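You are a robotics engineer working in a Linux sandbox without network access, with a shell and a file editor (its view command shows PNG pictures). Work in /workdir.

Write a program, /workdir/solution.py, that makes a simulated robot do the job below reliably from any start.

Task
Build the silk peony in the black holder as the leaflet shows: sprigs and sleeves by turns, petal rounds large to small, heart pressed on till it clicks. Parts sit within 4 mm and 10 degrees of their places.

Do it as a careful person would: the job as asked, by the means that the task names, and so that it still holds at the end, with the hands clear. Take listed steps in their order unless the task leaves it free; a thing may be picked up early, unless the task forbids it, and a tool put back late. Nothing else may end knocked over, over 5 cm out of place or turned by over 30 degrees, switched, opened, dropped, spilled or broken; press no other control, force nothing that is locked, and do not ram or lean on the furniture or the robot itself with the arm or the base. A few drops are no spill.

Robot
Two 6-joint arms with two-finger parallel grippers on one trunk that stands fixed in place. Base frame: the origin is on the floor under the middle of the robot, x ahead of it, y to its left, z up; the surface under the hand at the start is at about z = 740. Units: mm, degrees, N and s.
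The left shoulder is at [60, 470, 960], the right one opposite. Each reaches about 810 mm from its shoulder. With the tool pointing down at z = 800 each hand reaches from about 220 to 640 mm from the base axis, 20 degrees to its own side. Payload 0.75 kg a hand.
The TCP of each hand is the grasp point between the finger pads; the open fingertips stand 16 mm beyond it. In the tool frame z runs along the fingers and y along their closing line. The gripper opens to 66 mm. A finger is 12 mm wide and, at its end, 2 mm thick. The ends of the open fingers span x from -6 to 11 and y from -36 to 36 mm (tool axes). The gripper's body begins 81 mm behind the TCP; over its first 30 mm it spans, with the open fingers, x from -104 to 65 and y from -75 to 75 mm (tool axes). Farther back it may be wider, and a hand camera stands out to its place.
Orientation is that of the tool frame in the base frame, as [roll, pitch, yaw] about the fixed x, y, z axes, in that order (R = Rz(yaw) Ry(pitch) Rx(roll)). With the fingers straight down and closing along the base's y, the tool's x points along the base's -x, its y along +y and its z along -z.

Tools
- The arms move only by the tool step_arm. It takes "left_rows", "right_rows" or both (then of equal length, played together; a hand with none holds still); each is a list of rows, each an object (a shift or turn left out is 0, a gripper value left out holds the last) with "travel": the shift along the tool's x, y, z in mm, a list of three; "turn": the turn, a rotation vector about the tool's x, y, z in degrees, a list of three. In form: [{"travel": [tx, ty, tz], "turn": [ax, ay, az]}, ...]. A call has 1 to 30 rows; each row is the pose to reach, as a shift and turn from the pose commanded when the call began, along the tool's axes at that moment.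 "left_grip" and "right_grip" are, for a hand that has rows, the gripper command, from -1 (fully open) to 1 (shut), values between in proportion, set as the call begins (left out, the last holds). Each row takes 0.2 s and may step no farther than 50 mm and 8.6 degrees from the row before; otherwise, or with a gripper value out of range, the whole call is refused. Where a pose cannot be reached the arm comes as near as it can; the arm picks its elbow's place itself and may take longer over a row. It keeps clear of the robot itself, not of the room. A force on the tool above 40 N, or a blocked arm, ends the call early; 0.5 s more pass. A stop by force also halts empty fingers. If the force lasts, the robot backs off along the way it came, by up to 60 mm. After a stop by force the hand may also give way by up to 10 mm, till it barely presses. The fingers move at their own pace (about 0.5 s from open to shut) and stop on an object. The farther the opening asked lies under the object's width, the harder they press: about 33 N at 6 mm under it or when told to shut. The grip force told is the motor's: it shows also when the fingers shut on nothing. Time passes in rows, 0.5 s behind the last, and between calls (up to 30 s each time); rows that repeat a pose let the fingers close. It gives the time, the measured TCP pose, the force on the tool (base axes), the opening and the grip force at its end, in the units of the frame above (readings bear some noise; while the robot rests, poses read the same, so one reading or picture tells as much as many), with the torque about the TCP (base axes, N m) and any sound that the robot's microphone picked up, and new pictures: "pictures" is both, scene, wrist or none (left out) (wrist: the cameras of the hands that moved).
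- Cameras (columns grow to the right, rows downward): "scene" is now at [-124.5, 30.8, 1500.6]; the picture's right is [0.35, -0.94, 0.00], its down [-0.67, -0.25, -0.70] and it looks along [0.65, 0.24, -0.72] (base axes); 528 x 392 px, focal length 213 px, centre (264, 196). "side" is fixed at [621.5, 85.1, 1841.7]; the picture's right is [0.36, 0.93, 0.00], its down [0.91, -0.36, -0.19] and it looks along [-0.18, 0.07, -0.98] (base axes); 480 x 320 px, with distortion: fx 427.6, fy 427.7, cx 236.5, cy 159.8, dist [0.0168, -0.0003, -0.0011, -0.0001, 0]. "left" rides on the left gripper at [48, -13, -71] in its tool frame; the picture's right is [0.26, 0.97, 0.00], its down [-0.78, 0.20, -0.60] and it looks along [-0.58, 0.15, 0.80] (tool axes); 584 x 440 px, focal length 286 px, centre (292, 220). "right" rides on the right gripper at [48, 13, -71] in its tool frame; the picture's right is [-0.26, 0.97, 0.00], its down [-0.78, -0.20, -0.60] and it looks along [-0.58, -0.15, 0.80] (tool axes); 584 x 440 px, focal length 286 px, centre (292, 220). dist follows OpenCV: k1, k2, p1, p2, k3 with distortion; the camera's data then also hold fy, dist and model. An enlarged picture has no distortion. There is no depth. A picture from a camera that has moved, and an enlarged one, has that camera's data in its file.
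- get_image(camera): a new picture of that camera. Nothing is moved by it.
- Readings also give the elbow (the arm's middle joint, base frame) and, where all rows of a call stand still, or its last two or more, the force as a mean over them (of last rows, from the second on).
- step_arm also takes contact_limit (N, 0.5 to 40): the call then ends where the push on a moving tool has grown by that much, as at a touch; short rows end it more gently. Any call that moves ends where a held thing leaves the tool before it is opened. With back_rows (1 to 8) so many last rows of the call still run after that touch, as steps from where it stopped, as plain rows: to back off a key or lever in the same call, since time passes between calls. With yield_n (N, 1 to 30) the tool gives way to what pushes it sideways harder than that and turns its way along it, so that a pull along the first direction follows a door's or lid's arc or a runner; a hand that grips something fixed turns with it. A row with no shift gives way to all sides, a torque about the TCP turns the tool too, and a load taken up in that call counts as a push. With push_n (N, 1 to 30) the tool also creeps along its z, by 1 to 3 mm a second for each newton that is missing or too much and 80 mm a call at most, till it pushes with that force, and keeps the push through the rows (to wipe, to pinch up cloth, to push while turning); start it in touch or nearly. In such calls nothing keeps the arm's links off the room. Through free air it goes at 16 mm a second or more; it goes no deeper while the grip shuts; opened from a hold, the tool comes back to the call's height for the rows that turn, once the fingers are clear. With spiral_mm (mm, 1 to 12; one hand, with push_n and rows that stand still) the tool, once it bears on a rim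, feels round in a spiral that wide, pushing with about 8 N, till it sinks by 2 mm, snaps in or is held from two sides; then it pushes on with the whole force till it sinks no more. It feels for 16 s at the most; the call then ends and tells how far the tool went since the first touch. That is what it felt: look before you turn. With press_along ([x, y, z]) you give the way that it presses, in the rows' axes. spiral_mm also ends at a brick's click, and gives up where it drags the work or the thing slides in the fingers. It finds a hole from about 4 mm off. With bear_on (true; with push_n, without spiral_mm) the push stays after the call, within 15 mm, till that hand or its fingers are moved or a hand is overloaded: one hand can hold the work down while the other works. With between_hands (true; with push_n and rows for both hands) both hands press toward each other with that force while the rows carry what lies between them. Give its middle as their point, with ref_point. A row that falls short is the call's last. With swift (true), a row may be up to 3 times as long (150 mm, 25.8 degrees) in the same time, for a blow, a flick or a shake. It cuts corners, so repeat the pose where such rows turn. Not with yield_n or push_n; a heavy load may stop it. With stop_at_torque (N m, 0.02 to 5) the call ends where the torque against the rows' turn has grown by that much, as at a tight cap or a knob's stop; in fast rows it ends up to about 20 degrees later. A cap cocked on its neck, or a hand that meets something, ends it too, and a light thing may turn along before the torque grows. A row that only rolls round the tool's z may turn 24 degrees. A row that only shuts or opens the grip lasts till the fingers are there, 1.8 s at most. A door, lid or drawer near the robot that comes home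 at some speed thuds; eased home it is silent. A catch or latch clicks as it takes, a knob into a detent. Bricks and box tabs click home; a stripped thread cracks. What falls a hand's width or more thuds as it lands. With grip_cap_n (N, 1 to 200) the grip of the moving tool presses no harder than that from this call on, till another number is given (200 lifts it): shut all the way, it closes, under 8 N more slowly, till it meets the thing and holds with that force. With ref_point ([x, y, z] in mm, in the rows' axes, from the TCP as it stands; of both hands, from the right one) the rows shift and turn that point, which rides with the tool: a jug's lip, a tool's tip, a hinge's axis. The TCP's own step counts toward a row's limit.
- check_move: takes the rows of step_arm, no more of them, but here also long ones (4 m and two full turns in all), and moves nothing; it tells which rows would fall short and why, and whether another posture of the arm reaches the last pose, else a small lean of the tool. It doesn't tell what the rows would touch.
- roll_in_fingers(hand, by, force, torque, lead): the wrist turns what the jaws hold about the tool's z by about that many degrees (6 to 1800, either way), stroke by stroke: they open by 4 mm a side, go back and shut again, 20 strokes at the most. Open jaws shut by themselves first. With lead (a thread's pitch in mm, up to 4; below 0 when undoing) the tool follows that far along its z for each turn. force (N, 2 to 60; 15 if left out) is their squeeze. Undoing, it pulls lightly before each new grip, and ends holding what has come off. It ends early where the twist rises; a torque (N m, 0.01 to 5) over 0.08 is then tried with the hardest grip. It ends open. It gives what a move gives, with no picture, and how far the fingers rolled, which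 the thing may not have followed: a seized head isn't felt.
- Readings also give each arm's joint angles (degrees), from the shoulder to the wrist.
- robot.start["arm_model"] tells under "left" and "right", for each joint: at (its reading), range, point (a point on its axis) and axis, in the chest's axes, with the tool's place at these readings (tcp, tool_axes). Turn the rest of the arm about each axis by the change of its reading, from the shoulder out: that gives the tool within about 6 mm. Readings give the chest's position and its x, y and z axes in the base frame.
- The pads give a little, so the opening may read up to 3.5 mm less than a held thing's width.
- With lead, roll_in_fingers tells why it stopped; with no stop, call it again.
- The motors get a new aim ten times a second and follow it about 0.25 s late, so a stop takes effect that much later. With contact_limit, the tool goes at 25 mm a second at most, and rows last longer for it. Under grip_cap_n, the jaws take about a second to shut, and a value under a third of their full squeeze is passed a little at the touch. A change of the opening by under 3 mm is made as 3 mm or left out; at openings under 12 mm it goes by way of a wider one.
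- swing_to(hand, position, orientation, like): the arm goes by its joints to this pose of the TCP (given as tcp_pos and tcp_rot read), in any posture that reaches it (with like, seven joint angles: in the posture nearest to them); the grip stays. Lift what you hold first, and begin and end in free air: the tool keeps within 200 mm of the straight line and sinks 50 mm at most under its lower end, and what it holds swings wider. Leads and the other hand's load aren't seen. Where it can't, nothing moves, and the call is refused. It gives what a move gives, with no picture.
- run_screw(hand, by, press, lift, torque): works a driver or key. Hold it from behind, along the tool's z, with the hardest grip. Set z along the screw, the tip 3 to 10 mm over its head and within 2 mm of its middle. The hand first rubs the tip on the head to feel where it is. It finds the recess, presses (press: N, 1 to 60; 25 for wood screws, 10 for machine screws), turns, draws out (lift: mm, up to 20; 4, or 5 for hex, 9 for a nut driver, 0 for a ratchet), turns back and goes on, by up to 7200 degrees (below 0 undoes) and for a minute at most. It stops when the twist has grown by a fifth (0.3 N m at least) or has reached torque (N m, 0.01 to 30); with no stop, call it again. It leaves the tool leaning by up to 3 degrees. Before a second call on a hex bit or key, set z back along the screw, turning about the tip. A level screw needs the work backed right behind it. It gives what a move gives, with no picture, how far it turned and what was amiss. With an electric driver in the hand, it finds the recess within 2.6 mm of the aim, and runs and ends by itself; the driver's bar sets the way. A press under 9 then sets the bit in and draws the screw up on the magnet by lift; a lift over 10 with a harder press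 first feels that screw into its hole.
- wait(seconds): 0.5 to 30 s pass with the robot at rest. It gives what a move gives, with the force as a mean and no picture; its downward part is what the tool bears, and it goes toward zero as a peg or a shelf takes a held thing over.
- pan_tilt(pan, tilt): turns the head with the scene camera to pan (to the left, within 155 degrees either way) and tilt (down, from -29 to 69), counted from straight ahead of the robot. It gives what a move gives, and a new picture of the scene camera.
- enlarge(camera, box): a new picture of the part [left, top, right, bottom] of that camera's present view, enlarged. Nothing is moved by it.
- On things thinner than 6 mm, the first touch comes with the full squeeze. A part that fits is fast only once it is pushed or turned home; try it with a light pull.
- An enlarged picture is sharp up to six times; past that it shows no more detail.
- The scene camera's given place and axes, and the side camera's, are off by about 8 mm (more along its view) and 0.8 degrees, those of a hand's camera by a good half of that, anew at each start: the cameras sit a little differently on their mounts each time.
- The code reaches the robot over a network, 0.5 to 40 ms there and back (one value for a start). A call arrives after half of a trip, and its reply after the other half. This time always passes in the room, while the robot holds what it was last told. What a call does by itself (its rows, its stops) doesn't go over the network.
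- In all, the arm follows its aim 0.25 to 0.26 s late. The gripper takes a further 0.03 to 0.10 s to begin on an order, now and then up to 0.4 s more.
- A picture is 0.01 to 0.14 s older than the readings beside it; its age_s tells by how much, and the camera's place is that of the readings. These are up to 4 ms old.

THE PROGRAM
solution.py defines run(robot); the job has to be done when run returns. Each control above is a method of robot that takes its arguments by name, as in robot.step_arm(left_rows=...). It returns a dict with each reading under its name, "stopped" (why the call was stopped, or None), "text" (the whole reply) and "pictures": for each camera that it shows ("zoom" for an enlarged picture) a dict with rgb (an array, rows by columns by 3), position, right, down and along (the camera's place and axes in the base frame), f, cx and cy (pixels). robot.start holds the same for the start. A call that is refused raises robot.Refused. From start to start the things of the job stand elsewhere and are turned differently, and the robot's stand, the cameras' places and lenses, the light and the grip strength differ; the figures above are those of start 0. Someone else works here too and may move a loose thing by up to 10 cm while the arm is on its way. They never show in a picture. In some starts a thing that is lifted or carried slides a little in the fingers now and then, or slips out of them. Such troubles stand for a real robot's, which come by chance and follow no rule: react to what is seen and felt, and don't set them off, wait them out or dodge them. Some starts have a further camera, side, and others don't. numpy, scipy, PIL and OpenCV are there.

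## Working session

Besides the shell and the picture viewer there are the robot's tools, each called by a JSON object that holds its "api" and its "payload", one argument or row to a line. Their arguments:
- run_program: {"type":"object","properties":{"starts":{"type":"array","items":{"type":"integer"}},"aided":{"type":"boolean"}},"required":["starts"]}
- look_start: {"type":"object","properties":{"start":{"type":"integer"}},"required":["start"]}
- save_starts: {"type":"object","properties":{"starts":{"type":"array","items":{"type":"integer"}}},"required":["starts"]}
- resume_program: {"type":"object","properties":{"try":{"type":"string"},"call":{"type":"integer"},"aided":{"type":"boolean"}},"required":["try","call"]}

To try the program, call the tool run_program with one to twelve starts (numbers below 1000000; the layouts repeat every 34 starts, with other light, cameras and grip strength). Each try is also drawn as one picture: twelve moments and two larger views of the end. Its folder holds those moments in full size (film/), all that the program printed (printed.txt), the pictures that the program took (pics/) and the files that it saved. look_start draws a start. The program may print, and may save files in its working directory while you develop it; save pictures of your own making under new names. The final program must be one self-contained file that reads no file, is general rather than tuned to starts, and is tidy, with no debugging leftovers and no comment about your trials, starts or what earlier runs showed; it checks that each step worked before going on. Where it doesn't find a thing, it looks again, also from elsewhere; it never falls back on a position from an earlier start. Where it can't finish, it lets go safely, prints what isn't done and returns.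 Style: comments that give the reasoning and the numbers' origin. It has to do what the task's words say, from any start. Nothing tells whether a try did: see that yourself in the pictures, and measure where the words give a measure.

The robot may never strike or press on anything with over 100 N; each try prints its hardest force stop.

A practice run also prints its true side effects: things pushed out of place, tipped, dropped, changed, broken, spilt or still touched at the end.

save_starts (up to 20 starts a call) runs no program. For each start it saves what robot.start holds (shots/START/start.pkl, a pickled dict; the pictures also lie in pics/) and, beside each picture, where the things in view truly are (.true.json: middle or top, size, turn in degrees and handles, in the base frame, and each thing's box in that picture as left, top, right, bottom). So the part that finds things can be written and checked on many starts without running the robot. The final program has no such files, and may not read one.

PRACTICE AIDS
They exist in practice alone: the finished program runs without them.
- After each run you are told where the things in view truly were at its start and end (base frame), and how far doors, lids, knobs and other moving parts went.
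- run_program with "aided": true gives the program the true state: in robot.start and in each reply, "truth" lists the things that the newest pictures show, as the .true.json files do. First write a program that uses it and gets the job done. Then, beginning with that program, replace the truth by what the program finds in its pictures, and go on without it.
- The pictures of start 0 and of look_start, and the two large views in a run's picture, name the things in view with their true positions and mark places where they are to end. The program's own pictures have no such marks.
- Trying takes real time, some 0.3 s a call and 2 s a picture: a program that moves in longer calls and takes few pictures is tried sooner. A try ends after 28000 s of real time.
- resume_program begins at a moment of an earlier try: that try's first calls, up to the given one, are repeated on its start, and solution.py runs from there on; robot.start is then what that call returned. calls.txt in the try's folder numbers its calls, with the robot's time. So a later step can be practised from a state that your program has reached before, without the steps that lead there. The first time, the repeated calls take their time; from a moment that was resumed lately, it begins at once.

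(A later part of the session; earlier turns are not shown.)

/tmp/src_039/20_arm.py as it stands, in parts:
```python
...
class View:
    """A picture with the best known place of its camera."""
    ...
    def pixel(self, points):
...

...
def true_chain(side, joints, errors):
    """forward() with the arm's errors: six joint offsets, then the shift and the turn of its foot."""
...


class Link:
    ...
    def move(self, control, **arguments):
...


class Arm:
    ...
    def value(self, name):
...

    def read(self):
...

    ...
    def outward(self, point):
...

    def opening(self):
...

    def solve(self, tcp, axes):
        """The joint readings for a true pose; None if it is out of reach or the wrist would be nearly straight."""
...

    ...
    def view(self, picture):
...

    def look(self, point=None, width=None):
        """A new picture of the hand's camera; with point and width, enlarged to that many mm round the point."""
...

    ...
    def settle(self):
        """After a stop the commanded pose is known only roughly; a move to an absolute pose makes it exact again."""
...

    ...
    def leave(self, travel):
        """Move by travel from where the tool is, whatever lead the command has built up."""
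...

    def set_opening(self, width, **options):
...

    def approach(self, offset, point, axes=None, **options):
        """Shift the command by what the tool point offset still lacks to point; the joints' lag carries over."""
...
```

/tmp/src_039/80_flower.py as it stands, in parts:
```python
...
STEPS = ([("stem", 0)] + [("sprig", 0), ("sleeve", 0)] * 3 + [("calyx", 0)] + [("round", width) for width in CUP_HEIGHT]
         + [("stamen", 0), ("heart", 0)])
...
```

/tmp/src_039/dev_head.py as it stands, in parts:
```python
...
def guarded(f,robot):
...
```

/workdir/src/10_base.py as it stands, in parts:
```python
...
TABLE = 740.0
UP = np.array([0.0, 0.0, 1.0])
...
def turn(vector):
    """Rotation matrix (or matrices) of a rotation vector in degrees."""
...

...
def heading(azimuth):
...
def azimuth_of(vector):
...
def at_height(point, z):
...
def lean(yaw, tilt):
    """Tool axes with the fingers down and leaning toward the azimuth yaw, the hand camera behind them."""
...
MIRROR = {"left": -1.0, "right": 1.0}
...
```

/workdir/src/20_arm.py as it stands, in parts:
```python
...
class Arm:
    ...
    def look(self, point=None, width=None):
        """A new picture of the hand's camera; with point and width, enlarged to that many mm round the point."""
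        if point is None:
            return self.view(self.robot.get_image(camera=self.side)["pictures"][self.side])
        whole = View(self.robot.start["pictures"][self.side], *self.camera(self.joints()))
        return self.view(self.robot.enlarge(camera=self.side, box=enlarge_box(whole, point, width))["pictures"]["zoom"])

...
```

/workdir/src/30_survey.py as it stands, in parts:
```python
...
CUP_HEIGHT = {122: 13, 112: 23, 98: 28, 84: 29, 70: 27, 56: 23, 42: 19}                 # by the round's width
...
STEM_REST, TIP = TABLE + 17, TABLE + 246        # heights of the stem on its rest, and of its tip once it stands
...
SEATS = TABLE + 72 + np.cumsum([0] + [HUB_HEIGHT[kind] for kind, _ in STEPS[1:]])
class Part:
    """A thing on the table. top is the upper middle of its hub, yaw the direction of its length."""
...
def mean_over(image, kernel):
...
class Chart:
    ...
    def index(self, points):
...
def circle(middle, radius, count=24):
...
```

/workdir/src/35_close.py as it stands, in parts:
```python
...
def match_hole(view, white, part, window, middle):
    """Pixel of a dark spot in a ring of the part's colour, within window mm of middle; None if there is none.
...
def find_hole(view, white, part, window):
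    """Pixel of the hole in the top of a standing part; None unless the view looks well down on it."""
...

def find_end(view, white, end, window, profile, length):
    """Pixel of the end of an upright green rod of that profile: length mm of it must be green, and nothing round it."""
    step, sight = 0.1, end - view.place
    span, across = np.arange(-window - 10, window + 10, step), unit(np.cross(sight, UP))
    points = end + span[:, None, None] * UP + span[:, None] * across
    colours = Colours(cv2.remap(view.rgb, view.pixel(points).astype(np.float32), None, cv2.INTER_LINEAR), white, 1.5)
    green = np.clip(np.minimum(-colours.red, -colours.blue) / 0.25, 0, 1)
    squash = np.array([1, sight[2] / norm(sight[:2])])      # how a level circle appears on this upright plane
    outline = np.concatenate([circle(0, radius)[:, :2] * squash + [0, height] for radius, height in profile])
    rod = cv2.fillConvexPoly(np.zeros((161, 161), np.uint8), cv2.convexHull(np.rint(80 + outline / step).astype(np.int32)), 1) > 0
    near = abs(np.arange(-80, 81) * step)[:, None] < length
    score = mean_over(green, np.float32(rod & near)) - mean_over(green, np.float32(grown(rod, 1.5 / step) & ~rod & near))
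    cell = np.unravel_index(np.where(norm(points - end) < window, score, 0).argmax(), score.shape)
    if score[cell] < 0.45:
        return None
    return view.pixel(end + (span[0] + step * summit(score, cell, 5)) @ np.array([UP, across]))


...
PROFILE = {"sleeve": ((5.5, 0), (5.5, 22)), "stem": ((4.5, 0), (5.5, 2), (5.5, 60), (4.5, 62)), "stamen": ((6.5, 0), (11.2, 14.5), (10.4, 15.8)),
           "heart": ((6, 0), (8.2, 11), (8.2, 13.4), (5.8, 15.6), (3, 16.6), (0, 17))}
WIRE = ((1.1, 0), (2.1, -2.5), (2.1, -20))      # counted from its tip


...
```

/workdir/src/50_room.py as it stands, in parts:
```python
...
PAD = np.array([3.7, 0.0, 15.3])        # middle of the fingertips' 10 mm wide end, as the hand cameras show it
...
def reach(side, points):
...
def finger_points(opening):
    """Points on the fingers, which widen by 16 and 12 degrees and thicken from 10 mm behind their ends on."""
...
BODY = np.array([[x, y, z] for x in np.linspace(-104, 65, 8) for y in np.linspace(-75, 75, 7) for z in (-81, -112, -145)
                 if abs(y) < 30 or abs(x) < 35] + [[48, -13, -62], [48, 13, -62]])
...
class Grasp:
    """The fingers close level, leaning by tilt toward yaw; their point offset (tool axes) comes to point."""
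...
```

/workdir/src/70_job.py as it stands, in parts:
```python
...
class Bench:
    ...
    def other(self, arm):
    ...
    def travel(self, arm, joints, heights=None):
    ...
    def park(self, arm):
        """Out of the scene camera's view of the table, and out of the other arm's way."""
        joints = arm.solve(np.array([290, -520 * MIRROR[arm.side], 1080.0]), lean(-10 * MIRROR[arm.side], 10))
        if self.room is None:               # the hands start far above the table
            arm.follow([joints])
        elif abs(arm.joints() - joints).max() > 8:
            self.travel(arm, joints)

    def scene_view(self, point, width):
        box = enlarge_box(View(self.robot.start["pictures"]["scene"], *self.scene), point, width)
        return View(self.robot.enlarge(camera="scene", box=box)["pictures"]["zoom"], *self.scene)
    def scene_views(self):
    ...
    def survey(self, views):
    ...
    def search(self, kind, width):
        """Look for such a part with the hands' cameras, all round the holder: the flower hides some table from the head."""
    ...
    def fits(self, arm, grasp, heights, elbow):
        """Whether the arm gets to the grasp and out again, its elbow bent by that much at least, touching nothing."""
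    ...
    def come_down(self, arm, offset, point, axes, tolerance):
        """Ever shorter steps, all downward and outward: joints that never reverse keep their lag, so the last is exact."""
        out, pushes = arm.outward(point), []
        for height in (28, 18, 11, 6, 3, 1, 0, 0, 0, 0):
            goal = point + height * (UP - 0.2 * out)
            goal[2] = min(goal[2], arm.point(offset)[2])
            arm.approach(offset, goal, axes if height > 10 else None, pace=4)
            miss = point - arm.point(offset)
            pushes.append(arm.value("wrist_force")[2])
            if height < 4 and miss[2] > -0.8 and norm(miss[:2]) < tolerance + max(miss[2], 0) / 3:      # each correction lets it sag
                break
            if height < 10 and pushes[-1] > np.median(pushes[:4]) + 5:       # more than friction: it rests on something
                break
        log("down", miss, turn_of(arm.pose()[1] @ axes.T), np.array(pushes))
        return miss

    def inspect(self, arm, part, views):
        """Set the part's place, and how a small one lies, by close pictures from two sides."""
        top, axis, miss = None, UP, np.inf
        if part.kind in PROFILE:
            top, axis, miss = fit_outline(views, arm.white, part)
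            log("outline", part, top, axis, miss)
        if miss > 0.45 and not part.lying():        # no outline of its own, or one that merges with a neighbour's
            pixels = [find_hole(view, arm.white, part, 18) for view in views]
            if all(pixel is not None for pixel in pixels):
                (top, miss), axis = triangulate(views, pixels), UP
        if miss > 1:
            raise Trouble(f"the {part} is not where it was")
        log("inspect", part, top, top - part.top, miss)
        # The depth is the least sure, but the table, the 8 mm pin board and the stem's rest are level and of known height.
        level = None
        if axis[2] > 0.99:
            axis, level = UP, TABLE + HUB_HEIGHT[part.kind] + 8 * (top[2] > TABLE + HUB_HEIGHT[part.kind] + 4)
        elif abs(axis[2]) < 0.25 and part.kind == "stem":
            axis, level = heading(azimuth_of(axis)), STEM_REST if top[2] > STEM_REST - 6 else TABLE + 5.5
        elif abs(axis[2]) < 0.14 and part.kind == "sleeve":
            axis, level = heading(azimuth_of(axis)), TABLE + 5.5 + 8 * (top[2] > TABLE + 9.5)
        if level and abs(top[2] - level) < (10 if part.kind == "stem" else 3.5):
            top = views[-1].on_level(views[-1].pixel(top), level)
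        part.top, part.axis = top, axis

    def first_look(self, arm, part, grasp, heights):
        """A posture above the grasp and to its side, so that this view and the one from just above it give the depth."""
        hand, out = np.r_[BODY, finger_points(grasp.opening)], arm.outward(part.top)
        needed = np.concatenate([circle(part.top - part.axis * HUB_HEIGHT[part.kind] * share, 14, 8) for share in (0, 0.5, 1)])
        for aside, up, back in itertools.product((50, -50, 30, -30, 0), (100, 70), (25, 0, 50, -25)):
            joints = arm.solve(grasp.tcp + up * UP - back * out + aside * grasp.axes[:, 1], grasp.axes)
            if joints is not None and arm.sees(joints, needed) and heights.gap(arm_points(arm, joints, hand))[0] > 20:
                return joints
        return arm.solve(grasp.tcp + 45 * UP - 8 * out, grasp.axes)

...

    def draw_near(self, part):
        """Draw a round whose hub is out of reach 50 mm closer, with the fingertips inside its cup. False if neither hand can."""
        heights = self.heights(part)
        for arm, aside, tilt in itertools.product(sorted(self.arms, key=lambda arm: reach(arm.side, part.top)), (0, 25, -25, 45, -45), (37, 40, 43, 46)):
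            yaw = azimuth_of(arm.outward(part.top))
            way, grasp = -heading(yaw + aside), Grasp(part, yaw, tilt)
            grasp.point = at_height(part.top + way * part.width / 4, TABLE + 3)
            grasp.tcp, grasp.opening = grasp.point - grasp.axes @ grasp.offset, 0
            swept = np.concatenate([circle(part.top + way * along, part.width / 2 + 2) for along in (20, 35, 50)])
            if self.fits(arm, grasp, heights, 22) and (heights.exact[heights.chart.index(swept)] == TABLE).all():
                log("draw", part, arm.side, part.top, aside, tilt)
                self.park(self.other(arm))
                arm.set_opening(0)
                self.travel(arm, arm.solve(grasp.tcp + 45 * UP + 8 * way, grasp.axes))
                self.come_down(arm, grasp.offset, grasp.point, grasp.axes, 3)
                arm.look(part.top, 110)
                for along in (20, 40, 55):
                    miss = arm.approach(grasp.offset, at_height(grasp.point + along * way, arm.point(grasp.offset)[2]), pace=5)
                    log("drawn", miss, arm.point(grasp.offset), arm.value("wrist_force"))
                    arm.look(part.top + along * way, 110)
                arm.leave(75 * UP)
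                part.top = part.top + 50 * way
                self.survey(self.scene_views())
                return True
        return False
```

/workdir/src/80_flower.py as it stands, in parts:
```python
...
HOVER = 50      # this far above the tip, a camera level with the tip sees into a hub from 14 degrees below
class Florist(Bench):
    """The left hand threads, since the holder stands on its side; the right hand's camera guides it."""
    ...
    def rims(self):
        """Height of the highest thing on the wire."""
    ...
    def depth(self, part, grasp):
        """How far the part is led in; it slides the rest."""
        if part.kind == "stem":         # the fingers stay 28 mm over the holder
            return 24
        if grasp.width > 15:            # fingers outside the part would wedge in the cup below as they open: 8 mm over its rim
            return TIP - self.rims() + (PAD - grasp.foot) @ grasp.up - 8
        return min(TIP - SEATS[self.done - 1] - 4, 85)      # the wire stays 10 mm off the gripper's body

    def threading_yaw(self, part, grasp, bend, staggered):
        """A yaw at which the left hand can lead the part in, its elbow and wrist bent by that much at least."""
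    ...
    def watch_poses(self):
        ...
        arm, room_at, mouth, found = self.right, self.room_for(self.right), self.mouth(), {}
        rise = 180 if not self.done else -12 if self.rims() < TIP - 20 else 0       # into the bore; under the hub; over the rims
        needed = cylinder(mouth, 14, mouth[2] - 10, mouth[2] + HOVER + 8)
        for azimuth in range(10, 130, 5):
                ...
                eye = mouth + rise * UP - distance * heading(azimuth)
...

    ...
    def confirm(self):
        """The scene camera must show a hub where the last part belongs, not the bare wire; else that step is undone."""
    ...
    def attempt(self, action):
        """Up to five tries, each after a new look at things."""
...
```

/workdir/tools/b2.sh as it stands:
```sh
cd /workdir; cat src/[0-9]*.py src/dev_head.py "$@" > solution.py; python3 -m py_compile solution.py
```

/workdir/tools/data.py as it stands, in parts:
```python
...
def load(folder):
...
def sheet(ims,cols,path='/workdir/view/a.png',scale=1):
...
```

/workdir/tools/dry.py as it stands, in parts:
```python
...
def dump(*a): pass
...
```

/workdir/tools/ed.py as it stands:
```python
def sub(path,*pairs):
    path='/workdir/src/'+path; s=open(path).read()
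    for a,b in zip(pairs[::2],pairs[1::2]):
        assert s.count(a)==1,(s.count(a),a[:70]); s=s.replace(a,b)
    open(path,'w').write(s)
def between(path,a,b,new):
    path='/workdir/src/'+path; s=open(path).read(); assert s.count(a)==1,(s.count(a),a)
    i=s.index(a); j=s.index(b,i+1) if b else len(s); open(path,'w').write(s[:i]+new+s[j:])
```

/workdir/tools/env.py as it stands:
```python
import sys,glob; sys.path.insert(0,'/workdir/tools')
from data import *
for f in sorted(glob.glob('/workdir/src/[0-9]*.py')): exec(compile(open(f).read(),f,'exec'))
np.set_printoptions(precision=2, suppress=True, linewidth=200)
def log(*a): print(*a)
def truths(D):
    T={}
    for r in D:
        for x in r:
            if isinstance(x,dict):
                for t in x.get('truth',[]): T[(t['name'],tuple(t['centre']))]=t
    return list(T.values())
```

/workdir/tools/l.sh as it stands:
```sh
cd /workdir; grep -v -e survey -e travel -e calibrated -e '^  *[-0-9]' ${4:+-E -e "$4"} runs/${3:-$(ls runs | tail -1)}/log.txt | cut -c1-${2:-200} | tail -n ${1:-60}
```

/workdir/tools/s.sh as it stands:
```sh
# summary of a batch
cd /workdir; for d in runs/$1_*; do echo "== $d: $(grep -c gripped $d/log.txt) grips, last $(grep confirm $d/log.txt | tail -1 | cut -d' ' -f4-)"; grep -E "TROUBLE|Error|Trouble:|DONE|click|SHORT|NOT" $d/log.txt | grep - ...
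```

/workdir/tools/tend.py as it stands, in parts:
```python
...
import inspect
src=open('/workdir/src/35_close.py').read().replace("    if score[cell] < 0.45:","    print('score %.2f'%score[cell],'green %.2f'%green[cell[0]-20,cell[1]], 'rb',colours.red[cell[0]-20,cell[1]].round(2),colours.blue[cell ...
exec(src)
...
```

```bash
cd /workdir && cat > /tmp/e1.py <<'E'
exec(open('/workdir/tools/ed.py').read())
sub('35_close.py',
'''def find_end(view, white, end, window, profile, length):
    """Pixel of the end of an upright green rod of that profile: length mm of it must be green, and nothing round it."""
    step, sight = 0.1, end - view.place
''','''# The ends that are found by their outline: radius at each height, counted from the end.
ENDS = {"wire": ((1.1, 0), (2.1, -2.5), (2.1, -5)), "stem": ((4.5, 0), (5.5, 2), (5.5, 8)),
        "stamen": ((6.5, 0), (6.5, 5)), "heart": ((6, 0), (6, 6))}


def find_end(view, white, kind, end, window):
    """Pixel of such an end, which is upright: its outline must be filled with its colour, and have none round it."""
    step, sight, length = 0.1, end - view.place, abs(ENDS[kind][-1][1])
''',
'''    green = np.clip(np.minimum(-colours.red, -colours.blue) / 0.25, 0, 1)
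''','''    if kind in ("stamen", "heart"):
        tint = (colours["gold"] | colours["lime"]) & (colours.strength > 0.4)
    else:
        tint = np.clip(np.minimum(-colours.red, -colours.blue) / 0.2, 0, 1)
''',
'for radius, height in profile])','for radius, height in ENDS[kind]])',
'mean_over(green, np.float32(rod & near)) - mean_over(green, ','mean_over(tint, np.float32(rod & near)) - mean_over(tint, ',
'WIRE = ((1.1, 0), (2.1, -2.5), (2.1, -20))      # counted from its tip\n','',
)
sub('70_job.py',
'pixels = [find_hole(view, arm.white, part, 18) for view in views]','pixels = [match_hole(view, arm.white, part, 18, part.top) for view in views]',
'if level and abs(top[2] - level) < (10 if part.kind == "stem" else 3.5):','if level and top[2] < level + (10 if part.kind == "stem" else 3.5):',
'''        hand, out = np.r_[BODY, finger_points(grasp.opening)], arm.outward(part.top)
''','''        hand = np.r_[BODY, finger_points(grasp.opening)]
''',
'''(100, 70), (25, 0, 50, -25)):
            joints = arm.solve(grasp.tcp + up * UP - back * out + aside''','''(100, 70), (25, 0, 50, -25, 75)):
            joints = arm.solve(grasp.tcp + up * UP - back * heading(grasp.yaw) + aside''',
'return arm.solve(grasp.tcp + 45 * UP - 8 * out, grasp.axes)','return arm.solve(grasp.tcp + 45 * UP - 8 * arm.outward(part.top), grasp.axes)',
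'if height < 10 and pushes[-1] > np.median(pushes[:4]) + 5: ','if height < 15 and pushes[-1] > np.median(pushes[:3]) + 6: ',
)
between('70_job.py','    def draw_near(self, part):',None,'''    def draw_near(self, part):
        """Bring a round whose hub is out of reach 45 mm closer, by the nearest petal. False if neither hand can."""
        heights, radius = self.heights(part), part.width / 2
        for arm, aside, tilt in itertools.product(sorted(self.arms, key=lambda arm: reach(arm.side, part.top)), (0, 25, -25, 45, -45), (25, 35, 45)):
            # One finger goes inside the cup and one outside, 9 mm down its wall, which slopes like the hand.
            yaw = azimuth_of(arm.outward(part.top))
            way, grasp = -heading(yaw + aside), Grasp(part, yaw, tilt)
            grasp.axes, grasp.opening = lean(yaw, tilt) @ turn([0, 0, 90 * MIRROR[arm.side]]), 24
            point = at_height(part.top - heading(yaw) * (radius - 4), TABLE + max(CUP_HEIGHT[part.width] - 9, 9))
            grasp.tcp = point - grasp.axes @ PAD
            place = np.concatenate([circle(part.top + way * along, radius + 3) for along in (30, 45)])
            if self.fits(arm, grasp, heights, 22) and (heights.exact[heights.chart.index(place)] == TABLE).all():
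                log("draw", part, arm.side, part.top, aside, tilt)
                self.park(self.other(arm))
                arm.set_opening(grasp.opening)
                self.travel(arm, arm.solve(grasp.tcp + 45 * UP + 8 * way, grasp.axes))
                self.come_down(arm, PAD, point, grasp.axes, 2)
                arm.look(part.top, 110)
                arm.set_opening(0, grip_cap_n=8)
                log("pinched", arm.opening(), arm.value("grip_force"), arm.value("wrist_force"))
                arm.look(part.top, 110)
                for along in (20, 45, 45):
                    miss = arm.approach(PAD, point + along * way + 2 * UP, pace=5)
                    log("drawn", miss, arm.point(PAD), arm.value("wrist_force"), arm.opening())
                arm.look(part.top + 45 * way, 110)
                arm.set_opening(grasp.opening)
                arm.look(part.top + 45 * way, 110)
                arm.leave(60 * UP + 30 * way)
                self.survey(self.scene_views())
                return True
        return False


''')
sub('80_flower.py',
'''        rise = 180 if not self.done else -12 if self.rims() < TIP - 20 else 0       # into the bore; under the hub; over the rims
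''','''        # It looks down into the bore, and among the anthers; else up into the hub, as far as the rims leave the tip in sight.
        rise = {"stem": 180, "stamen": 90, "heart": 90}.get(self.held[1].kind, -20 if self.rims() < TIP - 20 else 0)
''',
'''            self.travel(arm, joints)
            views.append(view := arm.look(mouth + HOVER / 2 * UP, 105))
''','''            self.travel(arm, joints)
            arm.approach(np.zeros(3), *true_chain(arm.side, joints, arm.errors)[:2])        # a rising arm ends up to 35 mm low
            views.append(view := arm.look(mouth + HOVER / 2 * UP, 105))
''',
'''            if part.kind == "stem":
                mouths.append(match_hole(view, arm.white, Part("holder", mouth), 15, mouth))
                ends.append(find_end(view, arm.white, foot, 15, PROFILE["stem"], 8))
            else:
                mouths.append(find_end(view, arm.white, mouth, 12, WIRE, np.clip(TIP - self.rims() - 1, 2.5, 6)))
                ends.append(match_hole(view, arm.white, part, 26, foot))
''','''            mouths.append(find_end(view, arm.white, "wire", mouth, 12) if self.done else
                          match_hole(view, arm.white, Part("holder", mouth), 15, mouth))
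            ends.append(find_end(view, arm.white, part.kind, foot, 15) if part.kind in ENDS else
                        match_hole(view, arm.white, part, 26, foot))
''')
E
python3 /tmp/e1.py; cat > tools/resume.py <<'E'
# resume.py RUN DONE: writes dev/r.py, which takes up that run after DONE steps; prints the call
exec(open('/workdir/tools/env.py').read())
import base64,pickle,re,zlib
run,done=sys.argv[1],int(sys.argv[2]); D=load(run); L=open(f'/workdir/runs/{run}/log.txt').read()
S=[r for r in D if r[0]=='state']
if S: st=S[0][1]
else:
    m=re.search(r'calibrated \S+ \[.*?\] \[(.*?)\]',L,re.S); vals=np.array(m[1].split(),float)
    st=dict(errors=vals[:36].reshape(2,18),white={r[2]:r[5] for r in D if r[0]=='view'},start=D[0][1])
P=[r for r in D if r[0]=='portrait']
if done: 
    p=[r for r in P if abs(r[6]-SEATS[done-1])<.1][0]; call=p[1]
else: p=P[0]; call=int(re.search(r'(\d+) \d+s calibrated',L)[1])
start={k:v for k,v in st['start'].items() if k!='truth'}; start['pictures']={k:dict(v,rgb=np.zeros_like(v['rgb'])) for k,v in start['pictures'].items()}
st=dict(st,start=start,scene=p[2],swhite=p[3],tip=p[4],ring=p[5],done=done)
open('/workdir/dev/r.py','w').write('import base64,zlib\nST=pickle.loads(zlib.decompress(base64.b64decode(%r)))\n'%base64.b64encode(zlib.compress(pickle.dumps(st)))+'''
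def resumed(robot):
    robot.start=ST['start']; dump('state',ST)
    B=Florist(robot); B.link.move('wait',seconds=0.5)
    B.scene,B.white,B.tip,B.ring,B.done=ST['scene'],ST['swhite'],ST['tip'],ST['ring'],ST['done']
    for arm,e in zip(B.arms,ST['errors']): arm.errors=e; arm.white=ST['white'][arm.side]; arm.settle()
    B.survey(B.scene_views())
    return B
''')
print(run,'call',call)
E
cat > dev/r1.py <<'E'
def main(robot):
    B=resumed(robot)
    while B.done<len(STEPS): B.attempt(B.step)
    B.attempt(B.press); B.confirm()
    log('DONE')
def run(robot): guarded(main,robot)
E
python3 tools/resume.py 042_start11 16 && sh tools/b2.sh dev/r.py dev/r1.py; grep confirm runs/042_start11/log.txt | tail -9 | head -5; wc -l runs/042_start11/calls.txt; sed -n 1,3p runs/042_start11/calls.txt
```

```text
042_start11 call 1188
947 1336s confirm ('round', 84) 13.0
995 1398s confirm ('round', 70) 13.0
1069 1504s confirm ('round', 56) 14.0
1146 1607s confirm ('round', 42) 14.5
1188 1664s confirm ('stamen', 0) 18.5
1367 runs/042_start11/calls.txt
1 1.2 s pan_tilt
2 4.7 s step_arm
3 7.6 s step_arm
```

{"api": "resume_program", "payload": {
  "try": "042_start11",
  "call": 1188
}}

```text
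start 11: the program ran to its end; ended at 1920 s after 201 calls; force stops 0; side effects: peony heart is still touched; picture: runs/043_start11/film.png
truly, at the start (base frame, mm): stem holder middle [455.0, 14.0, 760.0], turned 0.0 degrees; flower stem middle [297.0, 137.0, 757.0], turned -178.0 degrees; leaf sprig middle [393.0, -245.0, 746.0], turned -90.0 degrees; stem sleeve middle [441.0, 87.0, 751.0], turned 168.0 degrees; leaf sprig middle [459.0, -280.0, 746.0], turned -95.0 degrees; stem sleeve middle [355.0, -180.0, 751.0], turned -14.0 degrees; leaf sprig middle [577.0, -277.0, 746.0], turned 126.0 degrees; stem sleeve middle [269.0, -360.0, 751.0], turned 133.0 degrees; calyx middle [361.0, -351.0, 746.0], turned 104.0 degrees; petal round middle [589.0, 400.0, 747.0], turned -179.0 degrees; petal round middle [433.0, 197.0, 751.0], turned 25.0 degrees; petal round middle [389.0, 363.0, 754.0], turned -115.0 degrees; petal round middle [614.0, 264.0, 754.0], turned 22.0 degrees; petal round middle [574.0, -20.0, 753.0], turned -85.0 degrees; petal round middle [414.0, -110.0, 752.0], turned -134.0 degrees; petal round middle [529.0, -118.0, 750.0], turned 33.0 degrees
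truly, at the end (base frame, mm): stem holder middle [455.0, 14.0, 760.0], turned 0.0 degrees; flower stem middle [455.0, 14.0, 868.0], turned -88.0 degrees; leaf sprig middle [455.0, 14.0, 818.0], turned -47.0 degrees; stem sleeve middle [456.0, 15.0, 863.0], turned -168.0 degrees; leaf sprig middle [455.0, 14.0, 849.0], turned -174.0 degrees; stem sleeve middle [455.0, 14.0, 832.0], turned 19.0 degrees; leaf sprig middle [456.0, 14.0, 879.0], turned -114.0 degrees; stem sleeve middle [454.0, 14.0, 893.0], turned 167.0 degrees; calyx middle [455.0, 13.0, 910.0], turned -170.0 degrees; petal round middle [455.0, 14.0, 923.0], turned 141.0 degrees; petal round middle [455.0, 14.0, 935.0], turned 36.0 degrees; petal round middle [455.0, 14.0, 945.0], turned -117.0 degrees; petal round middle [455.0, 13.0, 953.0], turned -7.0 degrees; petal round middle [455.0, 13.0, 959.0], turned -66.0 degrees; petal round middle [455.0, 14.0, 965.0], turned -114.0 degrees; petal round middle [455.0, 14.0, 971.0], turned 47.0 degrees
```

```bash
cd /workdir && sh tools/l.sh 70 170 043_start11; python3 tools/pics.py 043_start11 4 0.6 right 1-120 1.2
```

```text
13 1670s relocate heart right [ 361.07 -256.92  756.  ] [307.  -3. 756.] 65.28895785584976
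18 1681s outline heart [ 360.37 -257.44  755.42] [-0.06  0.    1.  ] 0.1565367809270403
18 1681s inspect heart [ 360.37 -257.44  755.42] [-0.7  -0.52 -0.58] 0.1565367809270403
25 1688s down [-0.39 -0.56 -0.19] [-0.44  0.23  0.21] [4.6 4.6 4.1 4.6 4.4 4.9 5.3]
26 1689s gripped heart 14.8 20.288957855849766 18 [-0.3  -0.   -0.95] [ 7.61 -0.   25.48]
35 1700s down [-0.37 -1.44 -0.7 ] [ 0.46 -0.3  -0.5 ] [3.5 3.6 4.4 2.3 4.1 3.6 3.6]
43 1716s outline heart [307.94  -0.39 755.05] [-0.01  0.04  1.  ] 0.16766180488455076
43 1716s inspect heart [307.94  -0.39 755.05] [ 0.94  2.61 -0.95] 0.16766180488455076
50 1723s down [-0.65 -0.01 -0.57] [ 0.05  0.12 -0.05] [3.3 4.4 4.5 3.5 3.7 4.6 4.1]
51 1724s gripped heart 14.8 -62.426493567751805 30 [-0.5   0.   -0.87] [11.57 -0.   24.7 ]
56 1732s watch [(30, 205), (110, 205)]
62 1742s TROUBLE the place for the heart is not in sight
67 1753s confirm ('stamen', 0) 18.0
79 1762s watch [(30, 205), (110, 205)]
85 1775s TROUBLE the place for the heart is not in sight
90 1786s confirm ('stamen', 0) 18.5
107 1800s down [-1.11  0.16 -0.64] [-0.22  0.01 -0.27] [4.2 4.8 4.8 5.6 3.7 5.  4.9 4.6]
114 1808s outline heart [318.61   4.27 754.81] [-0.01  0.03  1.  ] 0.21385795755980008
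114 1808s inspect heart [318.61   4.27 754.81] [ 2.61 -1.73 -1.19] 0.21385795755980008
120 1815s down [-0.4   0.07 -0.5 ] [ 0.23  0.21 -0.55] [4.6 4.6 3.7 3.9 3.9 5. ]
121 1816s gripped heart 14.8 -61.1134182330893 30 [-0.5   0.   -0.87] [12.79 -0.   25.21]
126 1823s watch [(40, 205), (115, 205)]
132 1834s TROUBLE the place for the heart is not in sight
137 1844s confirm ('stamen', 0) 18.0
149 1853s watch [(35, 205), (115, 205)]
155 1864s TROUBLE the place for the heart is not in sight
160 1874s confirm ('stamen', 0) 18.0
175 1887s down [ 0.68 -0.37  0.02] [-0.03 -0.11 -0.12] [4.  4.5 4.5 5.9 5.2 5.4]
182 1895s outline heart [326.52  40.02 754.68] [0.   0.04 1.  ] 0.1715201920456937
182 1895s inspect heart [326.52  40.02 754.68] [ 1.52 -1.98 -1.32] 0.1715201920456937
189 1902s down [-0.33 -0.35  0.06] [-0.1  -0.14  0.19] [5.1 4.8 5.7 4.5 6.4 4.9 5.5]
190 1903s gripped heart 14.8 -73.23591155200941 30 [-0.5   0.   -0.86] [11.39 -0.   24.41]
195 1910s watch [(40, 205), (115, 205)]
201 1920s TROUBLE the place for the heart is not in sight
201 1920s Traceback (most recent call last):
  File "solution.py", line 1624, in guarded
    try: f(Rec(robot))
         ~^^^^^^^^^^^^
  File "solution.py", line 1638, in main
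    while B.done<len(STEPS): B.attempt(B.step)
                             ~~~~~~~~~^^^^^^^^
  File "solution.py", line 1599, in attempt
    raise Trouble(last)
<run_path>.Trouble: the place for the heart is not in sight

6
```

View /workdir/view/a.png

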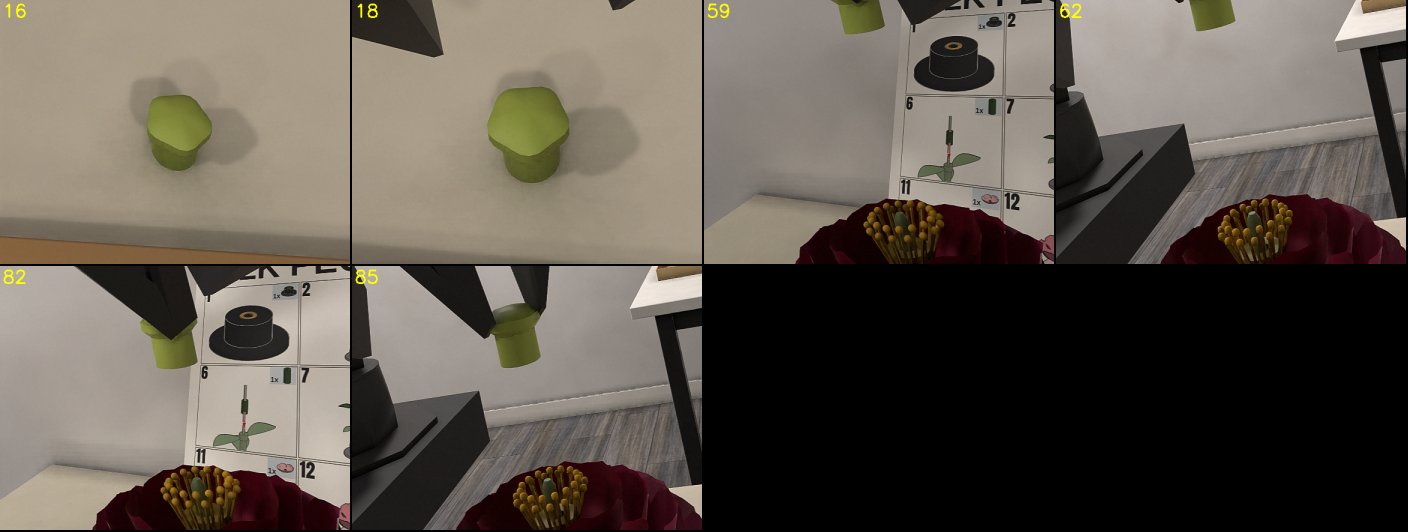

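```bash
cd /workdir && cat > tools/tend.py <<'E'
exec(open('/workdir/tools/env.py').read())
src=open('/workdir/src/35_close.py').read().replace("    if score[cell] < 0.45:","    DBG(locals())\n    if score[cell] < 0.45:")
exec(src)
ims=[]
def DBG(L):
    c=L['cell']; col=L['colours']; d=20 if L['kind']=='wire' else -20
    print('%s score %.2f'%(L['kind'],L['score'][c]),'rb',col.red[c[0]-d,c[1]].round(2),col.blue[c[0]-d,c[1]].round(2),'off',((np.array(c)-L['score'].shape[0]/2)/10).round(1),end=' | ')
    rgb=cv2.remap(L['view'].rgb,L['view'].pixel(L['points']).astype(np.float32),None,cv2.INTER_LINEAR); m=rgb.shape[0]//2
    rgb=np.clip(rgb*1.5,0,255).astype(np.uint8); t=np.dstack([np.float32(L['tint'])*255]*3).astype(np.uint8)
    for I in (rgb,t):
        cv2.drawMarker(I,(int(c[1]),int(c[0])),(255,0,255),0,9); ims.append(I[m-110:m+110,m-110:m+110][::-1])
want=sys.argv[1].split(',')
for run in sys.argv[2:]:
  D=load(run); pics={r[1]:r[3] for r in D if r[0] in('enlarge','get_image')}
  for r in D:
    if r[0]=='view': last=r
    if r[0]=='foot' and any(w in r[3] for w in want):
        v=View(list(pics[last[1]]['pictures'].values())[0],last[3],last[4]); print(run,last[1],r[3],'dz %.0f'%(v.place[2]-r[2][2]),end=' ')
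        if r[3]!='stem': find_end(v,last[5],'wire',r[2],12)
        if r[3] in ENDS: find_end(v,last[5],r[3],r[1],15)
        print()
sheet(ims[:32],8,scale=0.8)
E
python3 tools/tend.py heart 043_start11
```

```text
043_start11 59 heart dz 90 wire score 0.48 rb -0.17 -0.33 off [0.  0.6] | heart score 0.95 rb -0.13 -0.68 off [-0.2  0.9] | 
043_start11 62 heart dz 88 wire score 0.43 rb -0.14 -0.4 off [-0.4  0.2] | heart score 0.95 rb -0.12 -0.66 off [-0.3 -0.3] | 
043_start11 82 heart dz 88 wire score 0.52 rb -0.18 -0.33 off [0.  0.6] | heart score 0.95 rb -0.12 -0.65 off [-0.2  1.1] | 
043_start11 85 heart dz 89 wire score 0.42 rb -0.12 -0.41 off [-0.2  0.2] | heart score 0.96 rb -0.11 -0.65 off [-0.7 -0.1] | 
043_start11 129 heart dz 89 wire score 0.57 rb -0.19 -0.31 off [0.4 0.7] | heart score 0.94 rb -0.13 -0.65 off [1.1 1.2] | 
043_start11 132 heart dz 88 wire score 0.37 rb -0.12 -0.43 off [0. 0.] | heart score 0.96 rb -0.1 -0.64 off [0.9 0. ] | 
043_start11 152 heart dz 89 wire score 0.50 rb -0.17 -0.34 off [0.  0.8] | heart score 0.95 rb -0.13 -0.66 off [0.5 1.3] | 
043_start11 155 heart dz 86 wire score 0.40 rb -0.12 -0.37 off [-0.1  0. ] | heart score 0.95 rb -0.11 -0.66 off [ 0.4 -0.2] | 
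043_start11 198 heart dz 88 wire score 0.59 rb -0.2 -0.32 off [0.3 1. ] | heart score 0.95 rb -0.13 -0.65 off [0.5 1. ] | 
043_start11 201 heart dz 85 wire score 0.38 rb -0.11 -0.37 off [-0.1  0. ] | heart score 0.95 rb -0.11 -0.66 off [ 0.3 -0.4] | 
```

View /workdir/view/a.png

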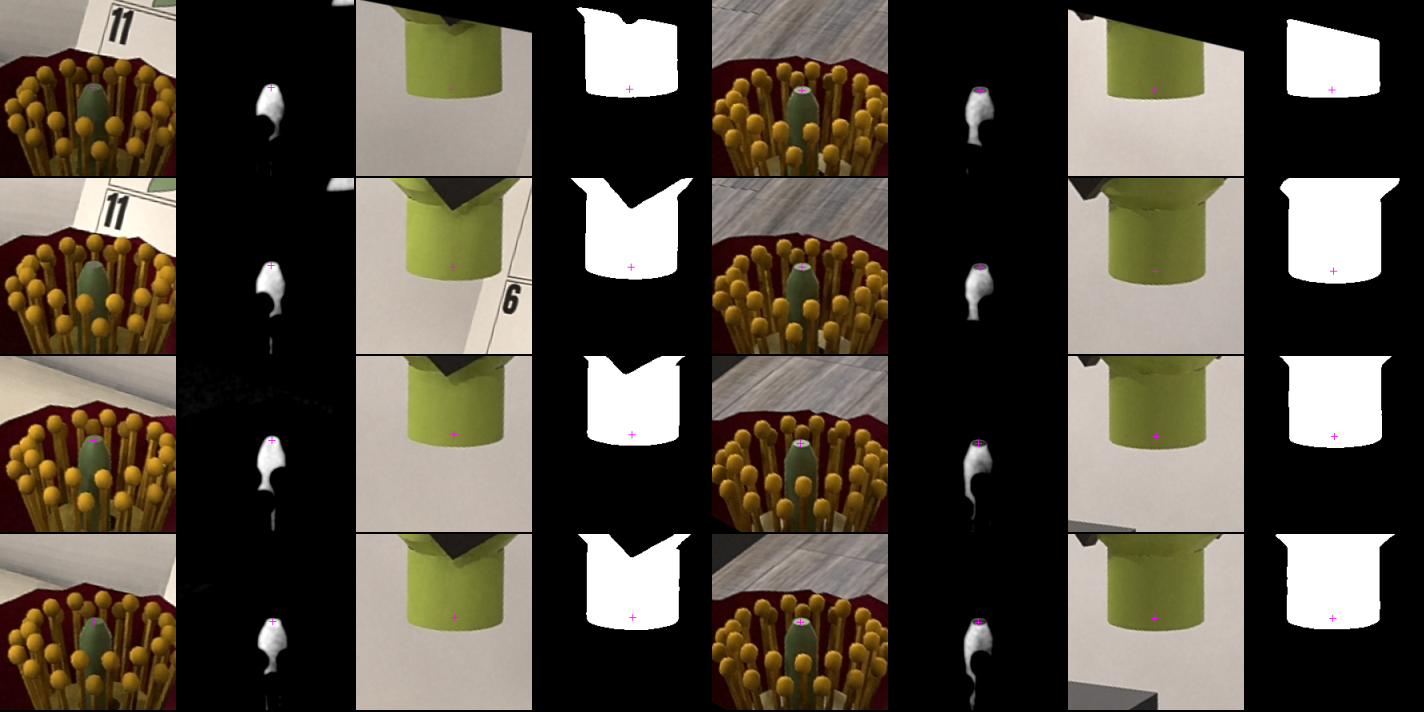

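```bash
cd /workdir && cp src/35_close.py /tmp/old35.py && cat > /tmp/e1.py <<'E'
exec(open('/workdir/tools/ed.py').read())
sub('35_close.py','(2.1, -2.5), (2.1, -5))','(2.1, -2.5), (2.1, -4))','-colours.blue) / 0.2, 0, 1)','-colours.blue) / 0.15, 0, 1)','if score[cell] < 0.45:','if score[cell] < 0.35:')
sub('80_flower.py','"stamen": 90, "heart": 90}','"stamen": 100, "heart": 100}')
E
python3 /tmp/e1.py; cat > /tmp/t2.py <<'E'
exec(open('/workdir/tools/env.py').read())
def mk(path):
    g=dict(globals()); exec(open(path).read().replace("    if score[cell] < 0.","    SC.append(score[cell])\n    if score[cell] < 0.0 and 0."),g); return g['find_end']
SC=[]; old=mk('/tmp/old35.py'); new=mk('/workdir/src/35_close.py')
for run in sys.argv[1:]:
  D=load(run); pics={r[1]:r[3] for r in D if r[0] in('enlarge','get_image')}; out=[]
  for r in D:
    if r[0]=='view': last=r
    if r[0]=='foot' and (run>'043' or r[3] not in('stamen','heart')):
        v=View(list(pics[last[1]]['pictures'].values())[0],last[3],last[4])
        a=(v,last[5],'wire',r[2],12) if r[3]!='stem' else (v,last[5],'stem',r[1],15)
        p,q=old(*a),new(*a); out.append((SC[-2],SC[-1],*abs(p-q)*v.depth(r[2])/v.focal))
  out=np.array(out); print(run,len(out),'min scores',out[:,:2].min(0),'median',np.median(out[:,:2],0),'max diff mm',out[:,2:].max(0))
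E
python3 /tmp/t2.py 042_start{1,2,5,11,22,31} 043_start11; sh tools/b2.sh dev/r.py dev/r1.py
```

```text
042_start1 30 min scores [0.59 0.74] median [0.8  0.88] max diff mm [0.04 0.07]
042_start2 6 min scores [0.77 0.82] median [0.86 0.88] max diff mm [0.03 0.08]
042_start5 30 min scores [0.59 0.78] median [0.82 0.88] max diff mm [0.02 0.09]
042_start11 30 min scores [0.6 0.8] median [0.82 0.88] max diff mm [0.03 0.08]
042_start22 24 min scores [0.72 0.81] median [0.85 0.89] max diff mm [0.02 0.08]
042_start31 6 min scores [0.82 0.87] median [0.88 0.91] max diff mm [0.02 0.08]
043_start11 10 min scores [0.37 0.57] median [0.46 0.67] max diff mm [0.03 0.14]
```

{"api": "resume_program", "payload": {
  "try": "042_start11",
  "call": 1188
}}

```text
start 11: the program ran to its end; ended at 1991 s after 355 calls; force stops 0; side effects: none; picture: runs/044_start11/film.png
truly, at the start (base frame, mm): stem holder middle [455.0, 14.0, 760.0], turned 0.0 degrees; flower stem middle [297.0, 137.0, 757.0], turned -178.0 degrees; leaf sprig middle [393.0, -245.0, 746.0], turned -90.0 degrees; stem sleeve middle [441.0, 87.0, 751.0], turned 168.0 degrees; leaf sprig middle [459.0, -280.0, 746.0], turned -95.0 degrees; stem sleeve middle [355.0, -180.0, 751.0], turned -14.0 degrees; leaf sprig middle [577.0, -277.0, 746.0], turned 126.0 degrees; stem sleeve middle [269.0, -360.0, 751.0], turned 133.0 degrees; calyx middle [361.0, -351.0, 746.0], turned 104.0 degrees; petal round middle [589.0, 400.0, 747.0], turned -179.0 degrees; petal round middle [433.0, 197.0, 751.0], turned 25.0 degrees; petal round middle [389.0, 363.0, 754.0], turned -115.0 degrees; petal round middle [614.0, 264.0, 754.0], turned 22.0 degrees; petal round middle [574.0, -20.0,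 753.0], turned -85.0 degrees; petal round middle [414.0, -110.0, 752.0], turned -134.0 degrees; petal round middle [529.0, -118.0, 750.0], turned 33.0 degrees
truly, at the end (base frame, mm): stem holder middle [455.0, 14.0, 760.0], turned 0.0 degrees; leaf sprig middle [455.0, 14.0, 818.0], turned -49.0 degrees; leaf sprig middle [455.0, 14.0, 849.0], turned -175.0 degrees; leaf sprig middle [455.0, 14.0, 879.0], turned -116.0 degrees; petal round middle [454.0, 14.0, 923.0], turned 139.0 degrees; petal round middle [454.0, 14.0, 935.0], turned 34.0 degrees; petal round middle [454.0, 14.0, 945.0], turned -119.0 degrees; petal round middle [454.0, 14.0, 953.0], turned -9.0 degrees; petal round middle [454.0, 14.0, 959.0], turned -68.0 degrees; petal round middle [454.0, 14.0, 965.0], turned -116.0 degrees; petal round middle [454.0, 14.0, 971.0], turned 45.0 degrees; stamen ring middle [454.0, 14.0, 976.0], turned 17.0 degrees; flower heart middle [453.0, 15.0, 986.0], turned 50.0 degrees; iron handle middle [379.0, -494.0, 757.0], turned -90.0 degrees; iron handle middle [379.0, -546.0, 757.0], turned -90.0 degrees; iron handle middle [379.0, -439.0, 757.0], turned -90.0 degrees
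```

```bash
cd /workdir && sh tools/l.sh 400 130 044_start11 | sed -n 10,90p; sh tools/s.sh 044
```

```text
51 1724s gripped heart 14.8 -62.426493567751805 30 [-0.5  -0.   -0.87] [13.27 -0.   24.75]
56 1731s watch [(35, 205), (115, 205)]
62 1742s sight heart mouth [ 0.09 -0.92  0.24] 0.03 end [ 0.95 -2.41  1.42] 0.3
80 1757s above 12 [-0.05 -0.19  0.58]
81 1758s enter [ 0.45 -0.14  2.97] [11.6, -13.0, 2.7]
82 1758s enter [0.12 0.1  4.07] [11.0, -12.5, 3.4]
82 1758s led 6.968186077870943 [0.12 0.1  4.07]
87 1770s confirm ('heart', 0) 19.5
101 1785s above 6 [-0.37  0.05 -2.32]
102 1786s press [-0.19  0.01 -2.13] [13.6, -14.5, 5.6] 23.68322133588913
103 1786s press [ 0.04 -0.1  -2.05] [12.7, -13.1, 7.5] 21.283221335889152
104 1787s press [-0.19  0.15 -2.06] [12.2, -13.8, 7.4] 18.783221335889152
105 1788s press [-0.12  0.19 -1.97] [12.5, -12.8, 7.0] 16.383221335889175
106 1788s press [-0.09  0.29 -1.89] [10.9, -12.8, 9.6] 13.983221335889084
107 1789s press [ 0.57 -0.47 -1.91] [11.2, -12.4, 9.5] 11.483221335889084
108 1790s press [ 0.22  0.5  -1.82] [9.8, -12.3, 11.1] 9.083221335889107
109 1790s press [ 0.17  0.57 -1.74] [10.4, -11.6, 11.4] 6.6832213358891295
110 1791s press [ 0.52  0.14 -1.56] [9.7, -11.6, 12.3] 4.383221335889175
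111 1792s press [ 0.2   0.6  -1.57] [8.3, -10.4, 12.6] 1.883221335889175
112 1793s press [-0.25  0.67 -1.28] [7.6, -10.5, 13.3] -0.3167786641108705
113 1793s press [ 0.39 -0.26 -1.11] [8.3, -11.3, 15.1] -2.616778664110825
114 1794s press [-0.04 -0.02 -1.02] [7.9, -9.5, 14.4] -5.016778664110916
115 1795s press [-0.99  0.35 -1.14] [8.4, -10.6, 15.7] -7.616778664110825
116 1796s press [-0.44 -0.28 -0.77] [8.9, -9.8, 17.4] -9.716778664110848
117 1796s press [-0.69 -0.01 -0.69] [8.7, -8.9, 17.3] -12.116778664110825
118 1797s press [-0.51  0.01  0.61] [7.9, -9.4, 17.9] -13.31677866411087
119 1798s press [-0.36 -0.12  0.69] [8.3, -8.6, 18.4] -15.716778664110848
120 1798s press [-0.61  0.25  0.67] [7.7, -8.5, 20.6] -18.216778664110848
121 1799s press [-0.03 -0.19  0.85] [7.7, -8.4, 20.9] -20.516778664110916
122 1800s press [-0.19  0.5   1.02] [8.2, -8.4, 23.0] -22.81677866411087
123 1800s press [-0.34  0.77  1.1 ] [8.5, -9.5, 23.9] -25.216778664110848
124 1801s press [-0.19  0.64  1.08] [8.9, -9.9, 25.0] -27.716778664110848
125 1802s press [-0.14  0.61  1.15] [9.2, -11.2, 26.7] -30.116778664110825
126 1803s press [-0.48  1.02  1.12] [9.7, -10.6, 28.5] -32.616778664110825
127 1803s press [0.38 0.06 1.  ] [10.6, -10.4, 28.5] -35.21677866411085
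128 1804s press [0.02 0.55 0.97] [9.7, -11.4, 30.2] -37.71677866411085
129 1805s press [-0.33  1.02  0.95] [8.7, -11.7, 30.5] -40.21677866411085
130 1806s press [0.32 0.29 1.02] [9.9, -12.4, 33.3] -42.616778664110825
131 1806s press [-0.01  0.64  1.  ] [9.8, -11.5, 33.8] -45.116778664110825
132 1808s TROUBLE the heart did not click
137 1815s confirm ('heart', 0) 19.5
158 1831s above 5 [-0.2   0.04 -2.74]
159 1831s press [-0.2  -0.07  0.16] [13.1, -15.2, 3.9] 26.54678274022831
160 1832s press [-0.44  0.18  0.15] [12.0, -14.8, 5.2] 24.04678274022831
161 1833s press [-0.09 -0.25  0.23] [12.6, -15.0, 6.6] 21.646782740228332
162 1834s press [-0.56  0.34  0.31] [12.0, -14.6, 7.2] 19.246782740228355
163 1834s press [ 0.1  -0.41  0.1 ] [11.2, -13.3, 7.8] 16.54678274022831
164 1835s press [-0.15 -0.04  0.18] [10.7, -11.8, 9.2] 14.146782740228332
165 1836s press [ 0.   -0.18  0.16] [10.4, -12.7, 9.2] 11.646782740228332
166 1836s press [-0.45  0.3   0.25] [10.4, -12.6, 10.9] 9.246782740228355
167 1837s press [-0.07 -0.05  0.24] [11.0, -10.7, 10.5] 6.746782740228355
168 1838s press [ 0.08 -0.08  0.22] [6.0, -7.1, 9.1] 4.246782740228355
169 1839s press [-0.45  0.47  0.31] [7.8, -9.2, 12.3] 1.8467827402283774
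170 1839s press [ 0.08 -0.04  0.37] [9.9, -10.2, 13.7] -0.5532172597715999
171 1840s press [-0.17  0.23  0.36] [9.9, -10.1, 13.9] -3.0532172597716
172 1841s press [0.08 0.1  0.43] [8.5, -10.0, 15.4] -5.453217259771691
173 1841s press [ 0.14 -0.05  0.42] [9.3, -9.8, 17.2] -7.953217259771691
174 1842s press [-0.09  0.19  0.61] [7.4, -9.6, 16.5] -10.253217259771645
175 1843s press [0.2  1.03 0.69] [8.4, -9.6, 17.3] -12.653217259771623
176 1844s press [0.17 1.38 0.78] [7.2, -9.2, 18.7] -15.0532172597716
177 1844s press [-0.2  -0.06  0.65] [7.2, -9.0, 19.7] -17.653217259771623
178 1845s press [-0.56  0.53  0.72] [7.5, -9.1, 21.6] -20.0532172597716
179 1846s press [-0.4   0.21  0.7 ] [7.7, -10.3, 21.8] -22.5532172597716
180 1846s press [-0.15 -0.32  0.87] [8.0, -9.9, 24.3] -24.853217259771668
181 1847s press [-0.48  0.03  0.86] [7.1, -8.7, 24.5] -27.353217259771668
182 1848s press [-1.06  0.64  0.72] [8.1, -9.3, 25.7] -29.95321725977169
183 1848s press [-0.8   0.29  0.8 ] [10.1, -10.2, 27.3] -32.35321725977167
184 1849s press [-0.56  0.18  0.66] [10.3, -10.3, 29.1] -34.95321725977169
185 1850s press [-0.3   0.06  0.74] [9.8, -11.7, 30.1] -37.35321725977167
186 1851s press [-0.54  0.73  0.71] [10.5, -10.9, 31.8] -39.85321725977167
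187 1851s press [-0.29  0.6   0.79] [10.5, -11.3, 32.3] -42.253217259771645
188 1852s press [-0.23  0.48  0.76] [10.8, -12.8, 33.5] -44.753217259771645
189 1854s TROUBLE the heart did not click
194 1862s confirm ('heart', 0) 19.5
217 1879s above 7 [-0.67 -0.27 -1.94]
218 1880s press [-0.39 -0.65  0.35] [12.9, -14.8, 5.2] 25.25480311767842
219 1880s press [-0.44  0.02  0.44] [13.0, -14.8, 6.3] 22.854803117678443
220 1881s press [ 0.85 -0.01  0.23] [12.3, -13.0, 6.6] 20.154803117678398
221 1882s press [0.28 0.88 0.31] [11.8, -13.1, 7.6] 17.75480311767842
222 1882s press [0.43 0.75 0.39] [10.5, -12.6, 8.1] 15.354803117678443
223 1883s press [0.47 0.31 0.37] [10.6, -12.8, 8.1] 12.854803117678443
== runs/044_start11: 2 grips, last  B.attempt(B.press); B.confirm()
132 1808s TROUBLE the heart did not click
189 1854s TROUBLE the heart did not click
248 1902s TROUBLE the heart did not click
301 1946s TROUBLE the heart did not click
355 1990s TROUBLE the heart did not click
<run_path>.Trouble: the heart did not click
```

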